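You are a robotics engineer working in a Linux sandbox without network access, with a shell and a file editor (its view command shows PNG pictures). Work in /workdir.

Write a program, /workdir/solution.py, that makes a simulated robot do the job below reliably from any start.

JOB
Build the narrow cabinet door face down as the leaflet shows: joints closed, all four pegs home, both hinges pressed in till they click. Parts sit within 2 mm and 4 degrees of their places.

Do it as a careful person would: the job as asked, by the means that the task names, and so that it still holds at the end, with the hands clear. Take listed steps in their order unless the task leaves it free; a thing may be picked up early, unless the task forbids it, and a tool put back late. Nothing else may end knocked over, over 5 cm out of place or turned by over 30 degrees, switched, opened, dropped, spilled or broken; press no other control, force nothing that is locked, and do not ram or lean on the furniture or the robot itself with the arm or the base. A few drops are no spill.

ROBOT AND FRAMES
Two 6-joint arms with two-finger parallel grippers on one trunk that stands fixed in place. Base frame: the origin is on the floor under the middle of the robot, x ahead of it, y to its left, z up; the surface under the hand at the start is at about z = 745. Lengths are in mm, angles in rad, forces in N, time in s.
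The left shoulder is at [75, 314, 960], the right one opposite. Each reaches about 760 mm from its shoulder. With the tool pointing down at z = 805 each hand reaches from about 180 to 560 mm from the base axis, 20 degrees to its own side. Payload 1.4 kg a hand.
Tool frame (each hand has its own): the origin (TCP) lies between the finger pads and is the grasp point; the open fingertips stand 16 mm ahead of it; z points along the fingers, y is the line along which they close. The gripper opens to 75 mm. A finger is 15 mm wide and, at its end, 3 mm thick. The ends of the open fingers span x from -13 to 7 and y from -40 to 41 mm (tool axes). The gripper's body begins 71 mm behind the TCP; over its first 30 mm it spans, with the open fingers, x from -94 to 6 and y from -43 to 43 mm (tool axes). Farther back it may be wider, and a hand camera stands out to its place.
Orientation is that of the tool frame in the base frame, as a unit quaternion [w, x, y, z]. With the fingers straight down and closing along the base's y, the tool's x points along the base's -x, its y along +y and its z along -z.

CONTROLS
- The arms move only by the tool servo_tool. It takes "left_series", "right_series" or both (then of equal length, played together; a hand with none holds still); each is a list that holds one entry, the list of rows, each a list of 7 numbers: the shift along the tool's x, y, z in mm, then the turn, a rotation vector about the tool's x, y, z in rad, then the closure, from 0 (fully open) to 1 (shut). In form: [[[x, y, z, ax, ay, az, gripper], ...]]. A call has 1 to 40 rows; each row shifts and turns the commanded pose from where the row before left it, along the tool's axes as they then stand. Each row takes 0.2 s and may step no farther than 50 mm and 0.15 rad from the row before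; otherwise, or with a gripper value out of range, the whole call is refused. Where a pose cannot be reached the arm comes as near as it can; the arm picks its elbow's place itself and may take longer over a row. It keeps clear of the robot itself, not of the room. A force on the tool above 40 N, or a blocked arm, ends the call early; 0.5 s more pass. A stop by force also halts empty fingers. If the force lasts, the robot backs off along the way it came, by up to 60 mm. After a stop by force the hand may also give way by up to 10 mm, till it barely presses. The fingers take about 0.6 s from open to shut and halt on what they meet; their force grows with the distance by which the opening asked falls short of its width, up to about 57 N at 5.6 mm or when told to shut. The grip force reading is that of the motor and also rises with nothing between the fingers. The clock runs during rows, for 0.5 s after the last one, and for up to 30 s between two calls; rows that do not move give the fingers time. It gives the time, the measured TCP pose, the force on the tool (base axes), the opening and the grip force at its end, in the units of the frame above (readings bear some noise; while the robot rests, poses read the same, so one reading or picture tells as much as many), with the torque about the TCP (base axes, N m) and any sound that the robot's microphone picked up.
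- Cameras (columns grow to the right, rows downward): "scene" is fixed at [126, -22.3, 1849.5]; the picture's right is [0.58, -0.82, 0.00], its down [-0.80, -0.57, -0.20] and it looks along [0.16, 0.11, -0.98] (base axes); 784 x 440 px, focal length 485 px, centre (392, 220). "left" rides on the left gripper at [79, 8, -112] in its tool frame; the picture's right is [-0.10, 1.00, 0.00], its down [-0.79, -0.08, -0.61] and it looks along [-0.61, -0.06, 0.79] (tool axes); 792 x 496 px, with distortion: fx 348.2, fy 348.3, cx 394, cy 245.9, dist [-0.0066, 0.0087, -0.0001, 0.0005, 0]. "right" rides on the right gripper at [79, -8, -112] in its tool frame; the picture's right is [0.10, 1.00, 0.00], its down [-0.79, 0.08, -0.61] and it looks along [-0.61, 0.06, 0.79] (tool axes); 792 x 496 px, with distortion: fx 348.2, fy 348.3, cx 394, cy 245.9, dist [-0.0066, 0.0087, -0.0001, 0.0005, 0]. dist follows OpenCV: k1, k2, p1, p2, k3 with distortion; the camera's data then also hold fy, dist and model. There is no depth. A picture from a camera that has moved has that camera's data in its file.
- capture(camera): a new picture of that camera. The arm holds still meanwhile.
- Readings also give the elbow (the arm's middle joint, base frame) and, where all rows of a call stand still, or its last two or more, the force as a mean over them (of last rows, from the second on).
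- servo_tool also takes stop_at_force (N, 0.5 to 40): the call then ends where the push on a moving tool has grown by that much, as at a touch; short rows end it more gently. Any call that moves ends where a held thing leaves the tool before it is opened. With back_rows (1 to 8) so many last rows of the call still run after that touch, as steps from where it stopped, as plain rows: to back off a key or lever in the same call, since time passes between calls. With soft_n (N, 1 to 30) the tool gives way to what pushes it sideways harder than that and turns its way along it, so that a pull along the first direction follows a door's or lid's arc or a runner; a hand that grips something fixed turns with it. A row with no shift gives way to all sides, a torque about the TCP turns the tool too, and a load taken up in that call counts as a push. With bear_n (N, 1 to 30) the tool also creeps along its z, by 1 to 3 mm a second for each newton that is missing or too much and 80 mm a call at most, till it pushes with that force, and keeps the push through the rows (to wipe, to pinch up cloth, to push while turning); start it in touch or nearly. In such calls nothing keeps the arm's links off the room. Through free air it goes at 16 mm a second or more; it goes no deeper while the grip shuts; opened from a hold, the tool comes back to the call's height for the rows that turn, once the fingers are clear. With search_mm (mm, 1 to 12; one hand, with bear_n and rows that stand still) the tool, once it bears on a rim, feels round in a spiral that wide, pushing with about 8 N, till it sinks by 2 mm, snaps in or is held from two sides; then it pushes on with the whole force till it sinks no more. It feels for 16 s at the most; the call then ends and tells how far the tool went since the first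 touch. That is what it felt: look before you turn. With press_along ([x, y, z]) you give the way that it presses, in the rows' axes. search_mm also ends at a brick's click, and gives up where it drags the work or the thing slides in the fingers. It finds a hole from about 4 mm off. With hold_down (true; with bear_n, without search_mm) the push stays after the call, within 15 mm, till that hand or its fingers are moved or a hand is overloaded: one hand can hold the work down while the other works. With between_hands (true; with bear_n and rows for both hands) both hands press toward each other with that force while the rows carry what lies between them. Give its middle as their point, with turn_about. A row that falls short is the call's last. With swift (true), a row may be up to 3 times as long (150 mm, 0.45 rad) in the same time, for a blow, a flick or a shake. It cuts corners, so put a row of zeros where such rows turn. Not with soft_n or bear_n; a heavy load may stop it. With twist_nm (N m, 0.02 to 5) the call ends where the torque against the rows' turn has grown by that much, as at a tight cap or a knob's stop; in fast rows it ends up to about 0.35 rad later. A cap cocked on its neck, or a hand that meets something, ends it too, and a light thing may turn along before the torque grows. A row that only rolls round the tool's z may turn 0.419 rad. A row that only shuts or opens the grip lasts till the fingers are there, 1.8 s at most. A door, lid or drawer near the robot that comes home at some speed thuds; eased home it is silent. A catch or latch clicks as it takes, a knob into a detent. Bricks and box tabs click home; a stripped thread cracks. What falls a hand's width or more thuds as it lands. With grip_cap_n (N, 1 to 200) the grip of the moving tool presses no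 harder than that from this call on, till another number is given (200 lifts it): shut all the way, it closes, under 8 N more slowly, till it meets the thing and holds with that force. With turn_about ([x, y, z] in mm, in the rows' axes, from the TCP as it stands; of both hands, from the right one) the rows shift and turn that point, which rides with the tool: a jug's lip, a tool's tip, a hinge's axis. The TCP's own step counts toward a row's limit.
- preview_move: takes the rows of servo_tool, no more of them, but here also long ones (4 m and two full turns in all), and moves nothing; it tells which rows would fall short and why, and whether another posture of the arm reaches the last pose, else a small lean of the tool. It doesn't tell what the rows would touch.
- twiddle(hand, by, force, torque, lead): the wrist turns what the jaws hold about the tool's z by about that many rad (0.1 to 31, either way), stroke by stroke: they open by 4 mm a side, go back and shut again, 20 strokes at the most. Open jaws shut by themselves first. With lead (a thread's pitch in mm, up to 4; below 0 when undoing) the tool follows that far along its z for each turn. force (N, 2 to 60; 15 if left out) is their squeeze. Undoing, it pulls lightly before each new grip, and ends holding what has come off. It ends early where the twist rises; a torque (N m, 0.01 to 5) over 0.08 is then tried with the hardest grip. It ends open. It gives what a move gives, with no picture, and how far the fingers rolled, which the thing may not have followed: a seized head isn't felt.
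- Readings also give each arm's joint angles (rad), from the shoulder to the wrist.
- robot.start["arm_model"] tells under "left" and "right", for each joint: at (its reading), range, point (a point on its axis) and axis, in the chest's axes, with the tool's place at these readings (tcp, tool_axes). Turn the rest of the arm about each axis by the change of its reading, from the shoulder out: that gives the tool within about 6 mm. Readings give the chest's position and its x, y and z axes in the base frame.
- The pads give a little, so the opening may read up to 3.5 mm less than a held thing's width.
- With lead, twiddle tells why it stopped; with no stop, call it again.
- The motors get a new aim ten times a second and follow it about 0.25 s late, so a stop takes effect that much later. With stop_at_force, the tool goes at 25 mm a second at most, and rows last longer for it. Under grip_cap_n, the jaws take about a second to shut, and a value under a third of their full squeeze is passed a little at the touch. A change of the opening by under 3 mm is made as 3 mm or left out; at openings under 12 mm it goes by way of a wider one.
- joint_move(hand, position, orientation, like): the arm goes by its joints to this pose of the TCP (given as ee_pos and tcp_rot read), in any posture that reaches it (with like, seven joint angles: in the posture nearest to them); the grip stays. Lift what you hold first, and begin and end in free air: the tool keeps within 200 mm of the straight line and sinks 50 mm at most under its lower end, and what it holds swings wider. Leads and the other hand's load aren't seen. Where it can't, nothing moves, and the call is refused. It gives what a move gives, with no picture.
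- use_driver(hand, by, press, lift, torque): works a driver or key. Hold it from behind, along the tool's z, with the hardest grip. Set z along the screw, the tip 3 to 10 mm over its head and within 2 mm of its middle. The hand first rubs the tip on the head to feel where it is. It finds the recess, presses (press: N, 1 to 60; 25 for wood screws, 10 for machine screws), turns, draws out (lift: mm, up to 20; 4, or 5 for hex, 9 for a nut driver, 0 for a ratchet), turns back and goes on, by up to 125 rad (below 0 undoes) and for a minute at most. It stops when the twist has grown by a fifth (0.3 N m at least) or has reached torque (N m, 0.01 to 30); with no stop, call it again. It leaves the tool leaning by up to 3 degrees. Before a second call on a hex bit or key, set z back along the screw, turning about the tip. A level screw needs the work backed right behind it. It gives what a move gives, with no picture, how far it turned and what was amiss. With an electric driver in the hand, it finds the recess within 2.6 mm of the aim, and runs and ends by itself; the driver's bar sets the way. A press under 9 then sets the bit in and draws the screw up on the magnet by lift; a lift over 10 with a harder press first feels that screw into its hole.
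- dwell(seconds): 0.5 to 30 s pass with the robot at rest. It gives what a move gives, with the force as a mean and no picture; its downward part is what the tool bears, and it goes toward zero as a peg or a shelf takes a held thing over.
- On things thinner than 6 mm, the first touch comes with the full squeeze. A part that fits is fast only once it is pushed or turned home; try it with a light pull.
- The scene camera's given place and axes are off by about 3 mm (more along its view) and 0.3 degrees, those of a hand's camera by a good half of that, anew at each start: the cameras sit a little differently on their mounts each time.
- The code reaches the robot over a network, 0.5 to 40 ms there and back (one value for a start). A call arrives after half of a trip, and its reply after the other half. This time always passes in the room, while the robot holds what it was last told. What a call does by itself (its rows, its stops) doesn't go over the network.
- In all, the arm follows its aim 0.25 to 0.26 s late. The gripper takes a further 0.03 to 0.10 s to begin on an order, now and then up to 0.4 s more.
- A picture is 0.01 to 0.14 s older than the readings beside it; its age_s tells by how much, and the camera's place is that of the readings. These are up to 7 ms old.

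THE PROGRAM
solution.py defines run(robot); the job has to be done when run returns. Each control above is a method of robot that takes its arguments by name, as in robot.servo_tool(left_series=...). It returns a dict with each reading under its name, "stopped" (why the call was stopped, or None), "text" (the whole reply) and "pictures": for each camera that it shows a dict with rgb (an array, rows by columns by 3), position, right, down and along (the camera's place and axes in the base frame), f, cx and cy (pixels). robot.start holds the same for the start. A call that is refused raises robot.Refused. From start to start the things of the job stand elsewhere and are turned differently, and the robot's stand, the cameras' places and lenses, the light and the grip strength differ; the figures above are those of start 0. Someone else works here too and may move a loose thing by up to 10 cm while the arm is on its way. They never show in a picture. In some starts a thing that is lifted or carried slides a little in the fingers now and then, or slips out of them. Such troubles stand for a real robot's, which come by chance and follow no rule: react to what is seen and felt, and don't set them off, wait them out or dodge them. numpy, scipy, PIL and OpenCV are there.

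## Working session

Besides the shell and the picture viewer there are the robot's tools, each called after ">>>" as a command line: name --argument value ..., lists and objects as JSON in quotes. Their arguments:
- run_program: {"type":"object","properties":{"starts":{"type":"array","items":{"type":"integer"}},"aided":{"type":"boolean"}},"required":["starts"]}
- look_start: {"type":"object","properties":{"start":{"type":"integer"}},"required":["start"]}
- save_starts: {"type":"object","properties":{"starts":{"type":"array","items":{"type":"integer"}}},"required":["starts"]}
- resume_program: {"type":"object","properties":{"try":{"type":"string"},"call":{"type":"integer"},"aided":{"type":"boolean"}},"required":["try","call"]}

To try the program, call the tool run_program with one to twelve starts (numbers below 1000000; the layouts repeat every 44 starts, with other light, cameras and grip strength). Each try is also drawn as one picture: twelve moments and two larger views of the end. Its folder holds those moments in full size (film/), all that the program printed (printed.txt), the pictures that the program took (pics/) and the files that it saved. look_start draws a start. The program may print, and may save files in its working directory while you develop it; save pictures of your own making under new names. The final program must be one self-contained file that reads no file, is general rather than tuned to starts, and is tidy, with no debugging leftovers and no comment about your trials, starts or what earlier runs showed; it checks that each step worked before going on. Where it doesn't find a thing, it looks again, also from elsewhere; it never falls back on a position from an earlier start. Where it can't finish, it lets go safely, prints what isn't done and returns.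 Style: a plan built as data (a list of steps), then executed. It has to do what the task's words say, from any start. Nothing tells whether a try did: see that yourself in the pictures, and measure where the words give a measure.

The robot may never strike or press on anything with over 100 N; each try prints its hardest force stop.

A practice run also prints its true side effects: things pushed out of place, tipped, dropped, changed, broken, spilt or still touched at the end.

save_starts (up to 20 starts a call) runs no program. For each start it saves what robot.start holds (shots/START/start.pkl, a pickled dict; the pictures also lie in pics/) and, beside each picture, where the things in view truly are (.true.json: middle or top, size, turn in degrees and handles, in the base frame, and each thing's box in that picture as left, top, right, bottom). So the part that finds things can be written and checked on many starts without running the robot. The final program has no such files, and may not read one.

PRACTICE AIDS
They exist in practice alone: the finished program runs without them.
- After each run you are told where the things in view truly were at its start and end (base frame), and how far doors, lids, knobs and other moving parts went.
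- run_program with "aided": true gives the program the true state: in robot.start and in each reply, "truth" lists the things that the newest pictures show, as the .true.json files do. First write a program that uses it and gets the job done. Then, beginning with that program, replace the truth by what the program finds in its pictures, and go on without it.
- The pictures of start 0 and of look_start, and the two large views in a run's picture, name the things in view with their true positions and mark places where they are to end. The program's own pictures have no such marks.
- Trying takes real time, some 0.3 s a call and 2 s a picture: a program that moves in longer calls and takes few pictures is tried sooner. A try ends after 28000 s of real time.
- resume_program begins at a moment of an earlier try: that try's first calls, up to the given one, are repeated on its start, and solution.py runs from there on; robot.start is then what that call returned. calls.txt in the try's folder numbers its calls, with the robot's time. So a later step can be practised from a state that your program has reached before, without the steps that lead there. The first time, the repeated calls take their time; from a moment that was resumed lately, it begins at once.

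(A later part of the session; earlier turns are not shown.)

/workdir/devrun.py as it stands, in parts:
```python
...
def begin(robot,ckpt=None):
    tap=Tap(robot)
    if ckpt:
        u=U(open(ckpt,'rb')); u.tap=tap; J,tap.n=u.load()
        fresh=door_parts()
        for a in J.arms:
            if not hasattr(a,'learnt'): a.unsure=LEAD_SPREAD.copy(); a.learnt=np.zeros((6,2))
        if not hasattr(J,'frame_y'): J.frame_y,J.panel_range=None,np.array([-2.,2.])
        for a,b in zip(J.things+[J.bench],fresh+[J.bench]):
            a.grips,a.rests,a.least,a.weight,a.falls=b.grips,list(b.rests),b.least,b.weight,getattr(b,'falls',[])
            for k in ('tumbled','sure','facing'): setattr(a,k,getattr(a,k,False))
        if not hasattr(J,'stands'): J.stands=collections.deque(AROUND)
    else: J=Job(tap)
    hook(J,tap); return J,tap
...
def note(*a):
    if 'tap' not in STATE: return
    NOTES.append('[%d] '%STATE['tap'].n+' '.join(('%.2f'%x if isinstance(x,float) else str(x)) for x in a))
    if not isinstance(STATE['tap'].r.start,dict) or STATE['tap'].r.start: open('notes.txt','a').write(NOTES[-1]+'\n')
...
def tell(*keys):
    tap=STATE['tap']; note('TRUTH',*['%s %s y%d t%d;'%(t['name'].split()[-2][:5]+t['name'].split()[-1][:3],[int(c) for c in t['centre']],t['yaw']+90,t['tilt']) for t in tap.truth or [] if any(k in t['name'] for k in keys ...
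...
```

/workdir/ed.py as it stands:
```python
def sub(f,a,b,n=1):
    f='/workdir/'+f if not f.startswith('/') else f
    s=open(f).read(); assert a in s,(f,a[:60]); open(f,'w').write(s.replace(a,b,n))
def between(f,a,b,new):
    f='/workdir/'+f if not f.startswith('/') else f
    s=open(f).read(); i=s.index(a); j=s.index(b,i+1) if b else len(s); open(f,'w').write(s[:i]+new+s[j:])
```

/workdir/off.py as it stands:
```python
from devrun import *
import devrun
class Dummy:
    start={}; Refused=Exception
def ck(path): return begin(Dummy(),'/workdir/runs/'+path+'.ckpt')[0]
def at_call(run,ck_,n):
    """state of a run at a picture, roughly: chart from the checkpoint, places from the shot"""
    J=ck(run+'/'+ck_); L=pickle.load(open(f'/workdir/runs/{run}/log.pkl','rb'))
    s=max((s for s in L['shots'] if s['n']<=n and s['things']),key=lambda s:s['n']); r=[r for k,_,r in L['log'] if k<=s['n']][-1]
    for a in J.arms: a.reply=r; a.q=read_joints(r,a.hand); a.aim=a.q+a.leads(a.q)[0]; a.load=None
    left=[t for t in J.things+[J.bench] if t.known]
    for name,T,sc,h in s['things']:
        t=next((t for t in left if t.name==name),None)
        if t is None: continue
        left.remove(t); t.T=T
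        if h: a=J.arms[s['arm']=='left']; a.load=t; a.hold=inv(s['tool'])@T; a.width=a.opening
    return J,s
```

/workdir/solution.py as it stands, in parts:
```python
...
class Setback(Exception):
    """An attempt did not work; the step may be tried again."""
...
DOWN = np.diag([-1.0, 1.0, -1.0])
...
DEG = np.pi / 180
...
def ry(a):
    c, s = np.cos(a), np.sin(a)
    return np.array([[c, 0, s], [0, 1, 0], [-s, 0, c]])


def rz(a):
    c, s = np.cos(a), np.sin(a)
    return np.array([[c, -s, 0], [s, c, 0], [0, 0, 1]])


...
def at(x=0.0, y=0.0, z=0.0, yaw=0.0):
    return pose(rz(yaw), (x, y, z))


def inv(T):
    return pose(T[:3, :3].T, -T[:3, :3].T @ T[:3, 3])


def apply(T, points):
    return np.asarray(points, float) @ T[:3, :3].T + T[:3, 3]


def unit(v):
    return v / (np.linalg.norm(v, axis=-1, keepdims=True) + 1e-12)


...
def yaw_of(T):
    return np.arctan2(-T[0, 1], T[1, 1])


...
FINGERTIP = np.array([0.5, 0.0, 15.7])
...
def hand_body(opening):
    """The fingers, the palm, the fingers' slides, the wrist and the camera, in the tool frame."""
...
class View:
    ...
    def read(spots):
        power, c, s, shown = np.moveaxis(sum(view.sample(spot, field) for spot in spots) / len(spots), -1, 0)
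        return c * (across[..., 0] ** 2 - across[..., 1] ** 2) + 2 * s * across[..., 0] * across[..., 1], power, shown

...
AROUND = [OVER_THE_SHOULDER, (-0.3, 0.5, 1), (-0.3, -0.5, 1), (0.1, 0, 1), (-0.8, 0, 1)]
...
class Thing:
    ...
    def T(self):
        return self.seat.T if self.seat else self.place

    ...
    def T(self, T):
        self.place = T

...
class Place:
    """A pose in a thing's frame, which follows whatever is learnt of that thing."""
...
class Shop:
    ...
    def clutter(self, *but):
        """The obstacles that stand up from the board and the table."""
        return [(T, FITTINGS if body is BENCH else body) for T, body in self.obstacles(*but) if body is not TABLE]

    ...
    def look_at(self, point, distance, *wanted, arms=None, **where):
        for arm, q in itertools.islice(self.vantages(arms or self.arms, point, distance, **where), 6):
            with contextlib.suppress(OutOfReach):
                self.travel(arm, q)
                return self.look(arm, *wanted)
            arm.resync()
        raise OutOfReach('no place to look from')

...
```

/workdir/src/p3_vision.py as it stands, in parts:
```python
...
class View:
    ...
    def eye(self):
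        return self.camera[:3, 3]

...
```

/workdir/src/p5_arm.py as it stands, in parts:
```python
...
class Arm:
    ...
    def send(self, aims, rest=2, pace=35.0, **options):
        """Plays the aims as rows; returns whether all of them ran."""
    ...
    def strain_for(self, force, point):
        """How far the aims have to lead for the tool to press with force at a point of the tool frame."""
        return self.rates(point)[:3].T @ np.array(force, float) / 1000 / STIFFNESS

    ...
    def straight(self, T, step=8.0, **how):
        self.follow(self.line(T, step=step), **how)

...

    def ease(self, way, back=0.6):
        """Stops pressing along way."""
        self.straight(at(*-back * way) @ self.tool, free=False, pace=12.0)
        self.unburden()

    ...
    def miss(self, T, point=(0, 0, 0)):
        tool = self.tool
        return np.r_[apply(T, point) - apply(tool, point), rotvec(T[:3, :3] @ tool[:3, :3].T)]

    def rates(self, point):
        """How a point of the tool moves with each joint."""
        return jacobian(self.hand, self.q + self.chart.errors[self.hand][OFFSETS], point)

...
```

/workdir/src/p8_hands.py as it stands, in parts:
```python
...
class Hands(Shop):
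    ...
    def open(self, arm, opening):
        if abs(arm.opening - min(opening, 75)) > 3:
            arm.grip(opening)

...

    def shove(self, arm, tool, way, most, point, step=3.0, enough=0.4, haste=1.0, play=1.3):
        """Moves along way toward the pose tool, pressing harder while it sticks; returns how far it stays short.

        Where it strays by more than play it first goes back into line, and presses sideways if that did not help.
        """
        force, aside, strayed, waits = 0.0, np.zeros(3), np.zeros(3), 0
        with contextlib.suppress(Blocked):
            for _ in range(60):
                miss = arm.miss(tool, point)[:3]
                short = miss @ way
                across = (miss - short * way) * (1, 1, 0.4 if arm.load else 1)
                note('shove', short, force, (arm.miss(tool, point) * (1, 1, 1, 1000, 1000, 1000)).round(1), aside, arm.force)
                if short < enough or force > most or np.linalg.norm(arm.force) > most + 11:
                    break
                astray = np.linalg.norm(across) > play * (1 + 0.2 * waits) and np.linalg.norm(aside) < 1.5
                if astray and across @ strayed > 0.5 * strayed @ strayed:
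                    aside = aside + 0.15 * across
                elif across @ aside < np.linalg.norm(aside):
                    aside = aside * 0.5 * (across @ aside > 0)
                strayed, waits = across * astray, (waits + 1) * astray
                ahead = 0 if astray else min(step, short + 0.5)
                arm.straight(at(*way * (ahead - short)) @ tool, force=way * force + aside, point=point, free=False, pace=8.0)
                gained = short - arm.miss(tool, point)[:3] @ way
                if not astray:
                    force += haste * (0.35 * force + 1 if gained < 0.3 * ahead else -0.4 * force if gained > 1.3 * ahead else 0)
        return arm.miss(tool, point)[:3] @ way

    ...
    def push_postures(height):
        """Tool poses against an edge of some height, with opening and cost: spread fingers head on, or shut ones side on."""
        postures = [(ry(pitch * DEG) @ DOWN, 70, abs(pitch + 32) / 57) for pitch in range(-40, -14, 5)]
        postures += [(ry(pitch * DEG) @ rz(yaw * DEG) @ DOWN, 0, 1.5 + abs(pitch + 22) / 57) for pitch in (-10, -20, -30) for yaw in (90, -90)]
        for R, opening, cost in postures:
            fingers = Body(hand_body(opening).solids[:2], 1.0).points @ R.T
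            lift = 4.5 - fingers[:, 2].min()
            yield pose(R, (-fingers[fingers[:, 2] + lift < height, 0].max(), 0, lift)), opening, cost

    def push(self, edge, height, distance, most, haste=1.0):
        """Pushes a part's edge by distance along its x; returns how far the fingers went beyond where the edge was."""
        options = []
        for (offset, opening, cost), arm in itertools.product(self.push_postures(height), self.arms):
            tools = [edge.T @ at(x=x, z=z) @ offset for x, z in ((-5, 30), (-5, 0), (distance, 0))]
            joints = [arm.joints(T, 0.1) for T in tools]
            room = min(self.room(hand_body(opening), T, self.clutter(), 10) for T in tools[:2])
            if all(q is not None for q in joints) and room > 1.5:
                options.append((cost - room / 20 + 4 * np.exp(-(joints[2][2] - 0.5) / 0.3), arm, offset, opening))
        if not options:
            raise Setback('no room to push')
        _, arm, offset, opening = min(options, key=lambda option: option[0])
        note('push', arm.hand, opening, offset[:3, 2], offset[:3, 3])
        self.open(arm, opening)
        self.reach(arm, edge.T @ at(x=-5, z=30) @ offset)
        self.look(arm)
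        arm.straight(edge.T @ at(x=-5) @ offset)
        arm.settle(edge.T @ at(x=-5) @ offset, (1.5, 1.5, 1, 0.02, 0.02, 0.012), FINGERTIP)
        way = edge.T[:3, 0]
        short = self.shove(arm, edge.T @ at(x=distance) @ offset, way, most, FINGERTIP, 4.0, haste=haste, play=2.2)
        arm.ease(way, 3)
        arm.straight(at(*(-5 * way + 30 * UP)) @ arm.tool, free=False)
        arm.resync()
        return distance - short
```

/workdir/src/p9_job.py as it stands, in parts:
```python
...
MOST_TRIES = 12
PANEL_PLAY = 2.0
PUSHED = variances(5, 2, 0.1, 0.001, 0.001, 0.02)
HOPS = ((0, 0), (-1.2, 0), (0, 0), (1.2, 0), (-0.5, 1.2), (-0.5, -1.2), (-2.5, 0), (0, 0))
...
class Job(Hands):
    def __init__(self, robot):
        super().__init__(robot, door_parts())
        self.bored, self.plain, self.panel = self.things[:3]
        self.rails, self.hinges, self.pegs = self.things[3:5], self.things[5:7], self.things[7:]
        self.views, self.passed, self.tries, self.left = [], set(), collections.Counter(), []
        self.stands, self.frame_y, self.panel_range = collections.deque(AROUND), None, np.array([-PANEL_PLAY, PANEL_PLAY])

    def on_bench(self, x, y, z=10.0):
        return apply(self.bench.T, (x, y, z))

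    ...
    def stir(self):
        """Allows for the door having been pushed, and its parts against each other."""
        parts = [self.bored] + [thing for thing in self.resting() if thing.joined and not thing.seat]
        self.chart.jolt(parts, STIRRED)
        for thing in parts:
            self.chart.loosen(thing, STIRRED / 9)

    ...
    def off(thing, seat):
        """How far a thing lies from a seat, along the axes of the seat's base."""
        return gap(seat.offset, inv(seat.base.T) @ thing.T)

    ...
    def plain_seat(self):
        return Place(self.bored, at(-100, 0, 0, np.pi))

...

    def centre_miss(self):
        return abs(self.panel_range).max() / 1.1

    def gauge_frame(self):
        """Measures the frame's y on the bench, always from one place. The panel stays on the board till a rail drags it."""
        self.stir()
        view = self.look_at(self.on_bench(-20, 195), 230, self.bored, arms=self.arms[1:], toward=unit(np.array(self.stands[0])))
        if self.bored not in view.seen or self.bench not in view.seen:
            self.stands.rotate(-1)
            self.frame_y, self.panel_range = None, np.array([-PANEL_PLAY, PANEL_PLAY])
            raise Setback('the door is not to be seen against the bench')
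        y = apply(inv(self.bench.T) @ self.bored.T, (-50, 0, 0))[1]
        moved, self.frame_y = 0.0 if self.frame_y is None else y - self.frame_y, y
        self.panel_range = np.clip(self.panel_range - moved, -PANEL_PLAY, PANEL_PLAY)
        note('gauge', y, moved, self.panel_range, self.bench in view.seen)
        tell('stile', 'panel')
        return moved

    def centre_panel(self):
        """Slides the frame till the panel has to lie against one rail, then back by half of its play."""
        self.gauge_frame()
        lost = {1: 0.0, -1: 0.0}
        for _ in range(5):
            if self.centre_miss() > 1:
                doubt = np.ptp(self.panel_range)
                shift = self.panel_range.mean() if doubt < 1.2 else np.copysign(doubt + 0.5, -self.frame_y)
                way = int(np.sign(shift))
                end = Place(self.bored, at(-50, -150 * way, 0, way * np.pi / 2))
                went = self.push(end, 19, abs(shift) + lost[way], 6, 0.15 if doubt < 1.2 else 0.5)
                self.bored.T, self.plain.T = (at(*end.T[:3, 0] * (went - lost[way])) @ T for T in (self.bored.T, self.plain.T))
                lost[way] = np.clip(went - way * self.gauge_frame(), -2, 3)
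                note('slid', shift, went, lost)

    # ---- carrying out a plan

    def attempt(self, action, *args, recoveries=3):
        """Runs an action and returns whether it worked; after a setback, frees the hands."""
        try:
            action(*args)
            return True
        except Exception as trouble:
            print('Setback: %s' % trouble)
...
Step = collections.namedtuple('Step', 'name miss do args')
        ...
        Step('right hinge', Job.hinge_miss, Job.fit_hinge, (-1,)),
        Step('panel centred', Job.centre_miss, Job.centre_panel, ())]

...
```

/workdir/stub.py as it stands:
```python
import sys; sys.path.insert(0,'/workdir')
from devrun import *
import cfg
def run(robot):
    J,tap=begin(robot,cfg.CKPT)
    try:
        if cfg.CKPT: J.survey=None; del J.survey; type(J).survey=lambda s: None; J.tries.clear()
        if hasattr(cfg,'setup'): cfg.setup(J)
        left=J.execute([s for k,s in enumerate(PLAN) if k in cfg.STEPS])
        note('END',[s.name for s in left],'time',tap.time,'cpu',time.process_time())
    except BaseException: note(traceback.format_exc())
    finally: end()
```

```bash
cd /workdir && cat ed.py && python3 - <<'EOF'
from ed import sub,between
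# arm: inch
sub('src/p5_arm.py','''    def ease(self, way, back=0.6):''','''    def inch(self, T, way, point, most):
        """Aims at T, then strains the joints by no more than it takes to make up for what is left, so that nothing jumps."""
        self.straight(T, point=point, free=False, pace=8.0)
        strain, force = self.strain_for(way, point), 0.0
        while force < most and (short := self.miss(T, point)[:3] @ way) > 0.25:
            more = max(0.8 * short, 0.5) / (way @ self.rates(point)[:3] @ strain)
            force, self.strain = force + more, self.strain + more * strain
            note('inch', short, force, (self.miss(T, point) * (1, 1, 1, 1000, 1000, 1000)).round(1), self.force)
            if not self.send([self.aim + more * strain], pace=8.0):
                return

    def ease(self, way, back=0.6):''')
sub('src/p8_hands.py','step=3.0, enough=0.4, haste=1.0, play=1.3','step=3.0, enough=0.4, play=1.3')
sub('src/p8_hands.py','force += haste * (0.35 * force + 1 if gained < 0.3 * ahead else -0.4 * force if gained > 1.3 * ahead else 0)','force += 0.35 * force + 1 if gained < 0.3 * ahead else -0.4 * force if gained > 1.3 * ahead else 0')
sub('src/p8_hands.py','''spread fingers head on, or shut ones side on."""''','''spread fingers head on, shut ones side on or drawing."""''')
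sub('src/p8_hands.py','''        for R, opening, cost in postures:''','''        postures += [(rz(np.pi) @ ry(pitch * DEG) @ DOWN, 0, 2.5 + abs(pitch) / 57) for pitch in (0, -10, -20)]
        for R, opening, cost in postures:''')
sub('src/p8_hands.py','def push(self, edge, height, distance, most, haste=1.0):','def push(self, edge, height, distance, most, finely=False):')
sub('src/p8_hands.py','''        way = edge.T[:3, 0]
        short = self.shove(arm, edge.T @ at(x=distance) @ offset, way, most, FINGERTIP, 4.0, haste=haste, play=2.2)
''','''        way, goal = edge.T[:3, 0], edge.T @ at(x=distance) @ offset
        if finely:
            arm.inch(goal, way, FINGERTIP, most)
        else:
            self.shove(arm, goal, way, most, FINGERTIP, 4.0, play=2.2)
        short = arm.miss(goal, FINGERTIP)[:3] @ way
        note('pushed', short, arm.miss(goal, FINGERTIP) * (1, 1, 1, 1000, 1000, 1000))
''')
sub('src/p9_job.py','PANEL_PLAY = 2.0\n','''PANEL_PLAY = np.array([(-1.5, -2.0), (1.5, 2.0)])
FRAME_EDGES = {(0, 1): (at(-126), 19), (0, -1): (at(-74, 0, 10.5, np.pi), 8.5),
               (1, 1): (at(-50, -150, 0, np.pi / 2), 19), (1, -1): (at(-50, 150, 0, -np.pi / 2), 19)}
''')
sub('src/p9_job.py','self.stands, self.frame_y, self.panel_range = collections.deque(AROUND), None, np.array([-PANEL_PLAY, PANEL_PLAY])','self.stands, self.frame_at, self.panel_range = collections.deque(AROUND), None, PANEL_PLAY')
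s=open('src/p9_job.py').read()
a=s.index('    def centre_miss(self):'); b=s.index('    # ---- carrying out a plan')
s=s[:a]+'''    def centre_miss(self):
        return np.linalg.norm(abs(self.panel_range).max(0))

    def gauge_frame(self):
        """Measures where the frame is on the bench, always from one place. The panel stays on the board till the frame drags it."""
        self.stir()
        view = self.look_at(self.on_bench(-20, 195), 230, self.bored, arms=self.arms[1:], toward=unit(np.array(self.stands[0])))
        if self.bored not in view.seen or self.bench not in view.seen:
            self.stands.rotate(-1)
            self.frame_at, self.panel_range = None, PANEL_PLAY
            raise Setback('the door is not to be seen against the bench')
        middle = apply(inv(self.bench.T) @ self.bored.T, (-50, 0, 0))[:2]
        moved, self.frame_at = np.zeros(2) if self.frame_at is None else middle - self.frame_at, middle
        self.panel_range = np.clip(self.panel_range - moved, *PANEL_PLAY)
        note('gauge', middle, moved, self.panel_range.T.ravel(), yaw_of(inv(self.bench.T) @ self.bored.T) / DEG)
        tell('stile', 'panel', 'rail', 'peg', 'board')
        return moved

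    def centre_panel(self):
        """Along either axis, slides the frame till the panel has to lie at one end of its play, then back by half of that."""
        self.gauge_frame()
        lost = collections.defaultdict(float)
        for _ in range(8):
            if self.centre_miss() > 1:
                axis = abs(self.panel_range).max(0).argmax()
                low, high = self.panel_range[:, axis]
                away = -np.sign(self.frame_at[1] + 1e-9) if axis else -1
                shift = (low + high) / 2 if high - low < 0.8 else away * (high - low + 0.8)
                way = int(np.sign(shift))
                offset, height = FRAME_EDGES[axis, way]
                went = self.push(Place(self.bored, offset), height, abs(shift) + lost[axis, way], 8, finely=True)
                slid = at(*(self.bored.T @ offset)[:3, 0] * max(0, went - lost[axis, way]))
                self.bored.T, self.plain.T = slid @ self.bored.T, slid @ self.plain.T
                lost[axis, way] = np.clip(went - way * self.gauge_frame()[axis], -2, 3)
                note('slid', axis, shift, went, dict(lost))

'''+s[b:]
open('src/p9_job.py','w').write(s)
sub('devrun.py',"if not hasattr(J,'frame_y'): J.frame_y,J.panel_range=None,np.array([-2.,2.])","if not hasattr(J,'frame_at'): J.frame_at,J.panel_range=None,PANEL_PLAY")
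EOF
cat > cfg.py <<'EOF'
CKPT='/workdir/runs/045_start319/s10.ckpt'; STEPS=range(12)
EOF
cp stub.py solution.py; python3 - <<'EOF'
from off import *
J=ck('045_start319/s10')
for key,(offset,height) in FRAME_EDGES.items():
    edge=Place(J.bored,offset); out=[]
    for (o,opening,cost),arm in itertools.product(J.push_postures(height),J.arms):
        tools=[edge.T@at(x=x,z=z)@o for x,z in((-5,30),(-5,0),(4,0))]
        joints=[arm.joints(T,0.1) for T in tools]
        room=min(J.room(hand_body(opening),T,J.clutter(),10) for T in tools[:2])
        if all(q is not None for q in joints): out.append((round(cost-room/20+4*np.exp(-(joints[2][2]-.5)/.3),2),arm.hand,opening,round(room,1),tools[1][:3,2].round(2),tools[1][:3,0].round(1)))
    print(key); [print('  ',o) for o in sorted(out,key=lambda o:o[0])[:5]]
EOF
```

```text
def sub(f,a,b,n=1):
    f='/workdir/'+f if not f.startswith('/') else f
    s=open(f).read(); assert a in s,(f,a[:60]); open(f,'w').write(s.replace(a,b,n))
def between(f,a,b,new):
    f='/workdir/'+f if not f.startswith('/') else f
    s=open(f).read(); i=s.index(a); j=s.index(b,i+1) if b else len(s); open(f,'w').write(s[:i]+new+s[j:])
(0, 1)
   (np.float64(0.13), 'left', 70, np.float64(4.0), array([ 0.26, -0.01, -0.97]), array([-1. ,  0. , -0.3]))
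   (np.float64(0.24), 'right', 70, np.float64(4.0), array([ 0.26, -0.01, -0.97]), array([-1. ,  0. , -0.3]))
   (np.float64(0.34), 'left', 70, np.float64(-2.1), array([ 0.34, -0.01, -0.94]), array([-0.9,  0. , -0.3]))
   (np.float64(0.43), 'right', 70, np.float64(-2.1), array([ 0.34, -0.01, -0.94]), array([-0.9,  0. , -0.3]))
   (np.float64(0.57), 'left', 70, np.float64(-8.5), array([ 0.42, -0.01, -0.91]), array([-0.9,  0. , -0.4]))
(0, -1)
   (np.float64(1.93), 'left', 0, np.float64(3.0), array([-0.17,  0.  , -0.98]), array([0., 1., 0.]))
   (np.float64(2.57), 'left', 0, np.float64(3.0), array([ 0.,  0., -1.]), array([-1.,  0., -0.]))
   (np.float64(2.62), 'left', 0, np.float64(3.0), array([ 0.17, -0.  , -0.98]), array([-1. ,  0. , -0.2]))
   (np.float64(2.75), 'left', 0, np.float64(3.0), array([ 0.34, -0.01, -0.94]), array([-0.9,  0. , -0.3]))
   (np.float64(2.95), 'right', 0, np.float64(3.0), array([ 0.34, -0.01, -0.94]), array([-0.9,  0. , -0.3]))
(1, 1)
   (np.float64(-0.16), 'right', 70, np.float64(4.8), array([ 0.01,  0.57, -0.82]), array([-0. , -0.8, -0.6]))
   (np.float64(-0.14), 'right', 70, np.float64(4.1), array([ 0.01,  0.5 , -0.87]), array([-0. , -0.9, -0.5]))
   (np.float64(-0.07), 'right', 70, np.float64(4.8), array([ 0.01,  0.64, -0.77]), array([-0. , -0.8, -0.6]))
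   (np.float64(-0.04), 'right', 70, np.float64(4.0), array([ 0.01,  0.42, -0.91]), array([-0. , -0.9, -0.4]))
   (np.float64(0.04), 'right', 70, np.float64(4.4), array([ 0.01,  0.34, -0.94]), array([-0. , -0.9, -0.3]))
(1, -1)
   (np.float64(-0.16), 'left', 70, np.float64(4.9), array([-0.01, -0.57, -0.82]), array([ 0. ,  0.8, -0.6]))
   (np.float64(-0.15), 'left', 70, np.float64(4.3), array([-0.01, -0.5 , -0.87]), array([ 0. ,  0.9, -0.5]))
   (np.float64(-0.08), 'left', 70, np.float64(5.0), array([-0.01, -0.64, -0.77]), array([ 0. ,  0.8, -0.6]))
   (np.float64(-0.05), 'left', 70, np.float64(4.2), array([-0.01, -0.42, -0.91]), array([ 0. ,  0.9, -0.4]))
   (np.float64(0.02), 'left', 70, np.float64(4.6), array([-0.01, -0.34, -0.94]), array([ 0. ,  0.9, -0.3]))
```

>>> resume_program --try "045_start319" --call 675 --aided true

```text
start 319: the program ran to its end; ended at 1264 s after 112 calls; force stops 0; side effects: none; picture: runs/047_start319/film.png
truly, at the start (base frame, mm): bored stile middle [455.0, 61.0, 763.0], turned -91.0 degrees; plain stile middle [354.0, 427.0, 763.0], turned -1.0 degrees; door rail middle [234.0, -155.0, 763.0], turned -51.0 degrees; door rail middle [254.0, -25.0, 763.0], turned -89.0 degrees; raised door panel middle [407.0, -224.0, 760.0], turned -91.0 degrees; walnut peg middle [408.0, 341.0, 772.0], turned -91.0 degrees; walnut peg middle [408.0, 296.0, 772.0], turned -91.0 degrees; walnut peg middle [458.0, 341.0, 772.0], turned -91.0 degrees; walnut peg middle [458.0, 296.0, 772.0], turned -91.0 degrees; press-in hinge middle [253.0, 345.0, 766.0], turned -40.0 degrees; press-in hinge middle [342.0, 338.0, 766.0], turned -164.0 degrees; door layout board middle [443.0, 61.0, 756.0], turned -91.0 degrees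; cabinet door leaflet middle [606.0, 59.0, 887.0], turned -91.0 degrees
truly, at the end (base frame, mm): bored stile middle [458.0, 62.0, 763.0], turned -91.0 degrees; plain stile middle [358.0, 63.0, 763.0], turned 89.0 degrees; door rail middle [406.0, -61.0, 763.0], turned 89.0 degrees; door rail middle [410.0, 187.0, 763.0], turned -91.0 degrees; raised door panel middle [409.0, 64.0, 760.0], turned -91.0 degrees; walnut peg middle [372.0, 187.0, 775.0], turned -35.0 degrees; walnut peg middle [448.0, 186.0, 775.0], turned -80.0 degrees; walnut peg middle [368.0, -61.0, 775.0], turned -170.0 degrees; walnut peg middle [444.0, -62.0, 775.0], turned -80.0 degrees; press-in hinge middle [460.0, 0.0, 798.0], turned -91.0 degrees; press-in hinge middle [462.0, 124.0, 798.0], turned -91.0 degrees; folded orange t-shirt middle [354.0, -531.0, 774.0], turned -89.0 degrees; folded orange t-shirt middle [363.0, -528.0, 754.0], turned -91.0 degrees; door layout board middle [443.0, 61.0, 756.0], turned -91.0 degrees
```

```bash
cd /workdir; cat runs/047_start319/notes.txt | cut -c1-260
```

```text
[675] PASSED right hinge
[675] ckpt s10 call 675
[675] STEP panel centred 0 2.50
[679] gauge [-44.78  -0.04] [0. 0.] [-1.5  1.5 -2.   2. ] 0.21
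[679] TRUTH boredsti [460, 61, 763] y0 t0; plainsti [360, 61, 763] y180 t0; doorrai [409, -63, 763] y180 t0; doorrai [411, 185, 763] y0 t0; doorpan [410, 59, 760] y-1 t0; walnupeg [373, 185, 775] y60 t0; walnupeg [449, 185, 775] y14 t0; walnupeg [371, -63, 775
[679] push right 70 [ 0.57  0.   -0.82] [-14.89   0.    20.8 ]
[687] inch 4.99 0.77 [ 0.4  4.9  2.   6.1 -3.4  5.7] [ 1.68  1.48 -0.71]
[688] inch 4.60 1.48 [ 1.1  4.5  2.3  9.4 -4.9  7.1] [ 1.86  2.18 -0.47]
[689] inch 4.43 2.17 [-1.   4.3  1.5 10.1 -2.4 14.7] [ 1.53  2.93 -0.36]
[690] inch 3.67 2.73 [-1.4  3.6  1.7 11.  -1.5 13.1] [ 1.64  3.17 -0.27]
[691] inch 0.85 2.86 [-5.4  0.9 -0.3  2.9 14.6 12.7] [ 0.96  2.81 -0.4 ]
[692] inch 0.70 2.97 [-4.8  0.8  0.5  4.  12.6 11.7] [ 1.02  3.19 -0.4 ]
[693] inch 0.75 3.09 [-4.9  0.8  0.5  4.1 12.6 11.8] [ 1.16  3.13 -0.44]
[694] pushed -0.50 [-5.03 -0.39  0.06  3.69 13.87 10.05]
[700] gauge [-44.46   4.44] [0.32 4.47] [-1.5   1.18 -2.   -2.  ] -0.03
[700] TRUTH boredsti [461, 65, 763] y-1 t0; plainsti [359, 67, 763] y179 t0; doorrai [409, -58, 763] y179 t0; doorrai [411, 190, 763] y-1 t0; doorpan [411, 64, 760] y-1 t0; walnupeg [373, 191, 775] y55 t0; walnupeg [450, 189, 775] y10 t0; walnupeg [370, -57, 7
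[700] slid 1 4.80 5.30 {(np.int64(1), 1): np.float64(0.8234621556878485)}
[700] push left 70 [ 0.57  0.   -0.82] [-14.89   0.    20.8 ]
[706] inch 1.64 0.28 [ 0.1 -1.6 -0.1  0.5 -0.9 -4.7] [ 0.8  -1.03  0.27]
[707] inch 1.75 0.59 [-1.1 -1.7 -0.6  0.1  1.  -6.6] [ 0.84 -1.41 -0.25]
[708] inch 1.51 0.85 [-0.9 -1.5 -0.6 -0.5 -0.9 -8.3] [ 0.57 -1.44 -0.06]
[709] inch 2.03 1.20 [-1.8 -1.9 -0.9 -0.8  1.2 -9.6] [ 0.59 -1.84 -0.18]
[710] inch 1.40 1.45 [-2.3 -1.3 -1.   0.8  3.3 -8.6] [ 1.09 -2.51  0.51]
[711] inch 1.53 1.71 [-2.3 -1.4 -1.   0.4  3.3 -8.7] [ 1.13 -1.94  0.42]
[712] inch 1.65 2.00 [-3.2 -1.5 -1.4  0.   5.4 -8.9] [ 0.64 -2.16  0.05]
[713] inch 1.78 2.31 [ -3.5  -1.7  -1.6  -0.5   5.2 -10.8] [ 1.01 -2.31 -0.08]
[714] inch 1.92 2.64 [-4.5 -1.8 -1.9 -0.9  8.5 -9.2] [ 1.16 -1.85  0.17]
[715] inch 2.10 3.00 [ -4.4  -1.9  -1.9  -1.5   7.3 -11.2] [ 0.92 -2.41  0.43]
[716] pushed 0.10 [-4.13  0.01 -2.35  5.47  6.83 -8.97]
[720] gauge [-44.51   1.9 ] [-0.05 -2.54] [-1.45  1.23  0.54  0.54] 0.09
[720] TRUTH boredsti [461, 62, 763] y-1 t0; plainsti [359, 64, 763] y179 t0; doorrai [408, -61, 763] y179 t0; doorrai [411, 187, 763] y-1 t0; doorpan [411, 64, 760] y-1 t0; walnupeg [373, 187, 775] y55 t0; walnupeg [450, 187, 775] y10 t0; walnupeg [370, -61, 7
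[720] slid 1 -2.00 1.90 {(np.int64(1), 1): np.float64(0.8234621556878485), (np.int64(1), -1): np.float64(-0.6355457683611923)}
[720] push left 0 [ 0.17  0.   -0.98] [-5.68  0.   21.08]
[725] inch 2.20 0.24 [-2.3 -3.2 -0.7 -6.3  4.3 -1.4] [-2.75  1.88  0.52]
[726] inch 1.57 0.41 [-1.6 -1.5 -0.5 -5.6  6.3  1.1] [-2.12  1.32  0.76]
[727] inch 1.02 0.52 [-1.  -1.4 -1.  -4.3  5.1 -1.3] [-2.28  1.65  0.37]
[728] inch 1.18 0.65 [-1.2 -1.9 -0.7 -7.4  5.1 -1. ] [-1.74  0.79  0.93]
[729] inch 0.87 0.74 [-0.9 -2.1 -1.2 -7.8  5.3 -3.2] [-2.11  1.16  0.5 ]
[730] inch 0.91 0.84 [-1.  -2.1 -1.2 -7.8  5.4 -3.2] [-2.33  1.04  0.56]
[731] inch 1.36 0.99 [-1.4 -1.8 -1.  -6.6  7.1 -3.1] [-2.98  1.3   0.23]
[732] inch 0.75 1.07 [-0.8 -1.8 -1.1 -6.2  4.3 -3.5] [-2.15  0.7   0.38]
[733] inch 0.78 1.15 [-0.8 -1.8 -1.1 -6.2  4.5 -3.5] [-2.21  0.6   0.87]
[734] inch 0.81 1.24 [-0.9 -1.9 -1.1 -6.3  4.6 -3.5] [-2.23  0.65  0.8 ]
[735] pushed 0.21 [-0.24 -1.06 -1.13 -6.55  4.72 -1.99]
[739] gauge [-44.41   2.04] [0.11 0.14] [-1.5   1.12  0.39  0.39] 0.14
[739] TRUTH boredsti [461, 62, 763] y-1 t0; plainsti [359, 64, 763] y179 t0; doorrai [408, -61, 763] y179 t0; doorrai [411, 187, 763] y-1 t0; doorpan [411, 64, 760] y-1 t0; walnupeg [373, 187, 775] y56 t0; walnupeg [450, 187, 775] y10 t0; walnupeg [370, -61, 7
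[739] slid 0 -3.48 3.27 {(np.int64(1), 1): np.float64(0.8234621556878485), (np.int64(1), -1): np.float64(-0.6355457683611923), (np.int64(0), -1): np.float64(3.0)}
[739] push left 0 [ 0.17  0.   -0.98] [-5.68  0.   21.08]
[743] inch 3.43 0.37 [-3.4 -0.6 -2.   1.2  4.3 -1.1] [-2.72  1.4   0.34]
[744] inch 3.45 0.74 [-3.4 -0.7 -1.6  3.5  8.6 -4.2] [-3.24  1.49  0.64]
[745] inch 3.35 1.10 [-3.3 -0.4 -1.6  5.1  7.7 -4.5] [-2.91  0.94  0.68]
[746] inch 3.49 1.48 [-3.4 -0.5 -1.6  5.   8.2 -4.5] [-3.19  1.07  0.44]
[747] inch 3.36 1.84 [-3.2  0.3 -1.4  8.2 12.9 -2.2] [-3.55  1.01  0.62]
[748] inch 2.94 2.16 [-2.8 -0.2 -1.   6.8 11.9 -2.2] [-3.    0.33  1.09]
[749] inch 2.61 2.44 [-2.5 -0.6 -1.2  5.2 10.6 -2.2] [-3.02  0.46  0.95]
[750] inch 3.18 2.79 [-3.  -0.3 -1.1  6.5 12.7 -2.2] [-3.98  1.43  0.54]
[751] inch 2.51 3.06 [-2.4 -0.4 -1.2  6.4 10.1 -4.7] [-3.48  0.66  0.51]
[752] inch 2.52 3.33 [-2.4 -0.4 -1.2  5.9 10.5 -6.8] [-3.35  0.46  0.46]
[753] pushed -0.68 [ 0.65 -1.63 -1.92  2.21 -2.39 -7.73]
[757] gauge [-47.89   2.02] [-3.48 -0.03] [1.5  1.5  0.42 0.42] 0.17
[757] TRUTH boredsti [457, 63, 763] y-1 t0; plainsti [355, 64, 763] y179 t0; doorrai [405, -61, 763] y179 t0; doorrai [407, 187, 763] y-1 t0; doorpan [408, 64, 760] y-1 t0; walnupeg [369, 187, 775] y56 t0; walnupeg [446, 187, 775] y10 t0; walnupeg [366, -61, 7
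[757] slid 0 -3.42 7.11 {(np.int64(1), 1): np.float64(0.8234621556878485), (np.int64(1), -1): np.float64(-0.6355457683611923), (np.int64(0), -1): np.float64(3.0)}
[757] push left 70 [ 0.26  0.   -0.97] [-15.33   0.    20.8 ]
[762] inch 1.69 0.18 [ 1.6  0.3  0.3  2.2 -2.6  3.9] [ 2.31 -1.21 -1.34]
[763] inch 1.46 0.33 [ 1.4  0.7  0.   3.5 -9.2  4.6] [ 2.69 -1.44 -0.31]
[764] inch 1.53 0.49 [ 1.5  0.8  0.   4.  -9.5  2.6] [ 3.01 -1.05 -1.6 ]
[765] inch 1.32 0.63 [ 1.3  0.5  0.   2.4 -8.2  2.2] [ 2.8  -0.95 -1.32]
[766] inch 0.95 0.73 [ 0.9 -0.1  0.   3.6 -9.9  1.9] [ 2.64 -0.81 -1.73]
[767] inch 1.00 0.84 [  1.   -0.1   0.    3.7 -10.    1.9] [ 3.53 -0.84 -2.49]
[768] inch 1.43 0.99 [  1.4  -0.4   0.1   2.3 -11.7   1.9] [ 3.53 -1.38 -1.69]
[769] inch 1.50 1.15 [  1.4  -0.3   0.1   2.9 -11.9  -0.1] [ 3.11 -0.9  -1.48]
[770] inch 0.91 1.25 [  0.9   0.2  -0.3   3.8 -10.7   2.2] [ 3.83 -1.15 -1.75]
[771] inch 0.95 1.35 [  0.9   0.2  -0.3   3.8 -10.8   2.2] [ 3.7  -1.29 -0.97]
[772] inch 0.61 1.41 [ 0.6  0.6 -0.3  5.2 -9.5  2.4] [ 3.1  -0.94 -1.3 ]
[773] inch 0.63 1.48 [ 0.6  0.6 -0.3  5.2 -9.6  2.4] [ 2.93 -0.33 -1.18]
[774] inch 0.66 1.55 [ 0.7  0.6 -0.3  5.3 -9.7  2.4] [ 3.37 -0.49 -1.64]
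[775] inch 1.03 1.66 [  1.   -0.5   0.4   2.5 -12.8   0.8] [ 3.9  -0.87 -1.11]
[776] inch 0.75 1.74 [  0.7  -0.1   0.2   3.3 -12.2   1. ] [ 3.54 -1.17 -0.98]
[777] inch 0.78 1.82 [  0.8  -0.1   0.2   3.3 -12.3   1. ] [ 3.34 -1.28 -0.39]
[778] inch 0.43 1.89 [  0.4   0.2   0.2   4.7 -10.9   1.1] [ 3.31 -0.74 -0.71]
[779] inch 0.45 1.95 [  0.4   0.3   0.2   4.7 -11.    1.1] [ 2.97 -0.82 -0.94]
[780] inch 0.48 2.02 [  0.5   0.3   0.2   4.7 -11.1   1.2] [ 3.48 -0.83 -1.11]
[781] pushed 0.23 [ 0.23 -0.02  0.22  3.11 -9.72  0.86]
[785] gauge [-46.73   1.8 ] [ 1.16 -0.22] [0.34 0.34 0.64 0.64] -0.03
[785] TRUTH boredsti [458, 62, 763] y-1 t0; plainsti [358, 63, 763] y179 t0; doorrai [406, -61, 763] y179 t0; doorrai [410, 187, 763] y-1 t0; doorpan [409, 64, 760] y-1 t0; walnupeg [372, 187, 775] y55 t0; walnupeg [448, 186, 775] y10 t0; walnupeg [368, -61, 7
[785] slid 0 1.50 1.27 {(np.int64(1), 1): np.float64(0.8234621556878485), (np.int64(1), -1): np.float64(-0.6355457683611923), (np.int64(0), -1): np.float64(3.0), (np.int64(0), 1): np.float64(0.11098999712486735)}
[785] PASSED panel centred
[785] ckpt s11 call 785
[787] END [] time 1264.50 cpu 5.26
```

```bash
cd /workdir && python3 - <<'EOF'
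from ed import sub,between
between('src/p5_arm.py','    def inch(self','    def ease(self','''    def inch(self, T, way, point, most):
        """Aims at T, then strains the joints by no more than it takes to make up for what is left, so that nothing jumps."""
        self.straight(T, point=point, free=False, pace=8.0)
        force, give = np.zeros(3), self.rates(point)[:3] @ self.strain_for(np.eye(3), point)
        for _ in range(30):
            miss = self.miss(T, point)[:3]
            note('inch', miss @ way, force, (self.miss(T, point) * (1, 1, 1, 1000, 1000, 1000)).round(1), self.force)
            if miss @ way < 0.3 or np.linalg.norm(force) > most:
                return
            more = way * max(0.8 * miss @ way, 0.8) / (way @ give @ way) + np.linalg.solve(give, 0.5 * (miss - way * (miss @ way)))
            force, self.strain = force + more, self.strain + self.strain_for(more, point)
            if not self.send([self.aim + self.strain_for(more, point)], pace=8.0):
                return

''')
sub('src/p8_hands.py','''        postures += [(rz(np.pi) @ ry(pitch * DEG) @ DOWN, 0, 2.5 + abs(pitch) / 57) for pitch in (0, -10, -20)]''','''        postures += [(rz(np.pi) @ ry(pitch * DEG) @ DOWN, 0, 1 + abs(pitch) / 57) for pitch in (0, -10, -20)]''')
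sub('src/p9_job.py','PANEL_PLAY = np.array([(-1.5, -2.0), (1.5, 2.0)])','PANEL_PLAY = np.array([1.5, 2.0])')
sub('src/p9_job.py','self.stands, self.frame_at, self.panel_range = collections.deque(AROUND), None, PANEL_PLAY','self.stands, self.frame_at, self.panel_range = collections.deque(AROUND), None, np.array([-PANEL_PLAY, PANEL_PLAY])')
between('src/p9_job.py','    def centre_miss(self):','    # ---- carrying out a plan','''    def centre_miss(self, axis):
        return abs(self.panel_range[:, axis]).max() / 0.66

    def gauge_frame(self):
        """Measures where the frame is on the bench, always from one place. The panel stays on the board till the frame drags it."""
        self.stir()
        view = self.look_at(self.on_bench(-20, 195), 230, self.bored, arms=self.arms[1:], toward=unit(np.array(self.stands[0])))
        if self.bored not in view.seen or self.bench not in view.seen:
            self.stands.rotate(-1)
            self.frame_at, self.panel_range[:] = None, (-PANEL_PLAY, PANEL_PLAY)
            raise Setback('the door is not to be seen against the bench')
        middle = apply(inv(self.bench.T) @ self.bored.T, (-50, 0, 0))[:2]
        moved, self.frame_at = np.zeros(2) if self.frame_at is None else middle - self.frame_at, middle
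        self.panel_range = np.clip(self.panel_range - moved, -PANEL_PLAY, PANEL_PLAY)
        note('gauge', middle, moved, self.panel_range.T.ravel(), yaw_of(inv(self.bench.T) @ self.bored.T) / DEG, self.off(self.plain, self.plain_seat()))
        tell('stile', 'panel', 'rail', 'peg', 'hinge')
        return moved

    def centre_panel(self, axis):
        """Slides the frame till the panel has to lie at one end of its play, then back by half of that.

        Across the door the last slide has to be toward the fence, for that one closes the joints.
        """
        self.gauge_frame()
        lost = {1: 0.0, -1: 2.0 * (axis == 0)}
        for _ in range(6):
            if self.centre_miss(axis) > 1:
                low, high = self.panel_range[:, axis]
                shift = (low + high) / 2
                if axis == 0 and (shift < 0 or high - low > 0.6):
                    self.panel_range[1, 0], shift = PANEL_PLAY[0], low - PANEL_PLAY[0] - 0.5
                elif high - low > 0.6:
                    shift = np.copysign(high - low + 0.8, -self.frame_at[1])
                way = int(np.sign(shift))
                offset, height = FRAME_EDGES[axis, way]
                went = self.push(Place(self.bored, offset), height, abs(shift) + lost[way], 8, finely=True)
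                slid = at(*(self.bored.T @ offset)[:3, 0] * max(0, went - lost[way]))
                self.bored.T, self.plain.T = slid @ self.bored.T, slid @ self.plain.T
                lost[way] = np.clip(went - way * self.gauge_frame()[axis], -2, 5)
                note('slid', axis, shift, went, lost)

''')
sub('src/p9_job.py',"""        Step('panel centred', Job.centre_miss, Job.centre_panel, ())]""","""        Step('panel centred lengthwise', Job.centre_miss, Job.centre_panel, (1,)),
        Step('panel centred crosswise', Job.centre_miss, Job.centre_panel, (0,))]""")
sub('devrun.py',"J.frame_at,J.panel_range=None,PANEL_PLAY","J.frame_at,J.panel_range=None,np.array([-PANEL_PLAY,PANEL_PLAY])")
EOF
cat > cfg.py <<'EOF'
CKPT='/workdir/runs/045_start319/s10.ckpt'; STEPS=range(13)
EOF
```

```text
(no output)
```

>>> resume_program --try "045_start319" --call 675 --aided true

```text
start 319: the program ran to its end; ended at 1426 s after 142 calls; force stops 0; side effects: none; picture: runs/048_start319/film.png
truly, at the start (base frame, mm): bored stile middle [455.0, 61.0, 763.0], turned -91.0 degrees; plain stile middle [354.0, 427.0, 763.0], turned -1.0 degrees; door rail middle [234.0, -155.0, 763.0], turned -51.0 degrees; door rail middle [254.0, -25.0, 763.0], turned -89.0 degrees; raised door panel middle [407.0, -224.0, 760.0], turned -91.0 degrees; walnut peg middle [408.0, 341.0, 772.0], turned -91.0 degrees; walnut peg middle [408.0, 296.0, 772.0], turned -91.0 degrees; walnut peg middle [458.0, 341.0, 772.0], turned -91.0 degrees; walnut peg middle [458.0, 296.0, 772.0], turned -91.0 degrees; press-in hinge middle [253.0, 345.0, 766.0], turned -40.0 degrees; press-in hinge middle [342.0, 338.0, 766.0], turned -164.0 degrees; door layout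 board middle [443.0, 61.0, 756.0], turned -91.0 degrees; cabinet door leaflet middle [606.0, 59.0, 887.0], turned -91.0 degrees
truly, at the end (base frame, mm): bored stile middle [460.0, 60.0, 763.0], turned -90.0 degrees; plain stile middle [360.0, 61.0, 763.0], turned 89.0 degrees; door rail middle [409.0, -63.0, 763.0], turned 90.0 degrees; door rail middle [411.0, 185.0, 763.0], turned -90.0 degrees; raised door panel middle [410.0, 59.0, 760.0], turned -91.0 degrees; walnut peg middle [373.0, 185.0, 775.0], turned -30.0 degrees; walnut peg middle [449.0, 184.0, 775.0], turned -76.0 degrees; walnut peg middle [371.0, -63.0, 775.0], turned 180.0 degrees; walnut peg middle [447.0, -64.0, 775.0], turned -76.0 degrees; press-in hinge middle [463.0, -2.0, 798.0], turned -91.0 degrees; press-in hinge middle [464.0, 122.0, 798.0], turned -91.0 degrees; folded orange t-shirt middle [354.0, -531.0, 774.0], turned -89.0 degrees; folded orange t-shirt middle [363.0, -528.0, 754.0], turned -91.0 degrees; door layout board middle [443.0, 61.0, 756.0], turned -91.0 degrees
Setback: operands could not be broadcast together with shapes (6,3) (6,) 
Setback: operands could not be broadcast together with shapes (6,3) (6,) 
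Setback: operands could not be broadcast together with shapes (6,3) (6,) 
Setback: operands could not be broadcast together with shapes (6,3) (6,) 
Setback: operands could not be broadcast together with shapes (6,3) (6,) 
Setback: operands could not be broadcast together with shapes (6,3) (6,) 
Setback: operands could not be broadcast together with shapes (6,3) (6,) 
Setback: operands could not be broadcast together with shapes (6,3) (6,) 
Setback: operands could not be broadcast together with shapes (6,3) (6,) 
Setback: operands could not be broadcast together with shapes (6,3) (6,) 
Setback: operands could not be broadcast together with shapes (6,3) (6,) 
Setback: operands could not be broadcast together with shapes (6,3) (6,)
```

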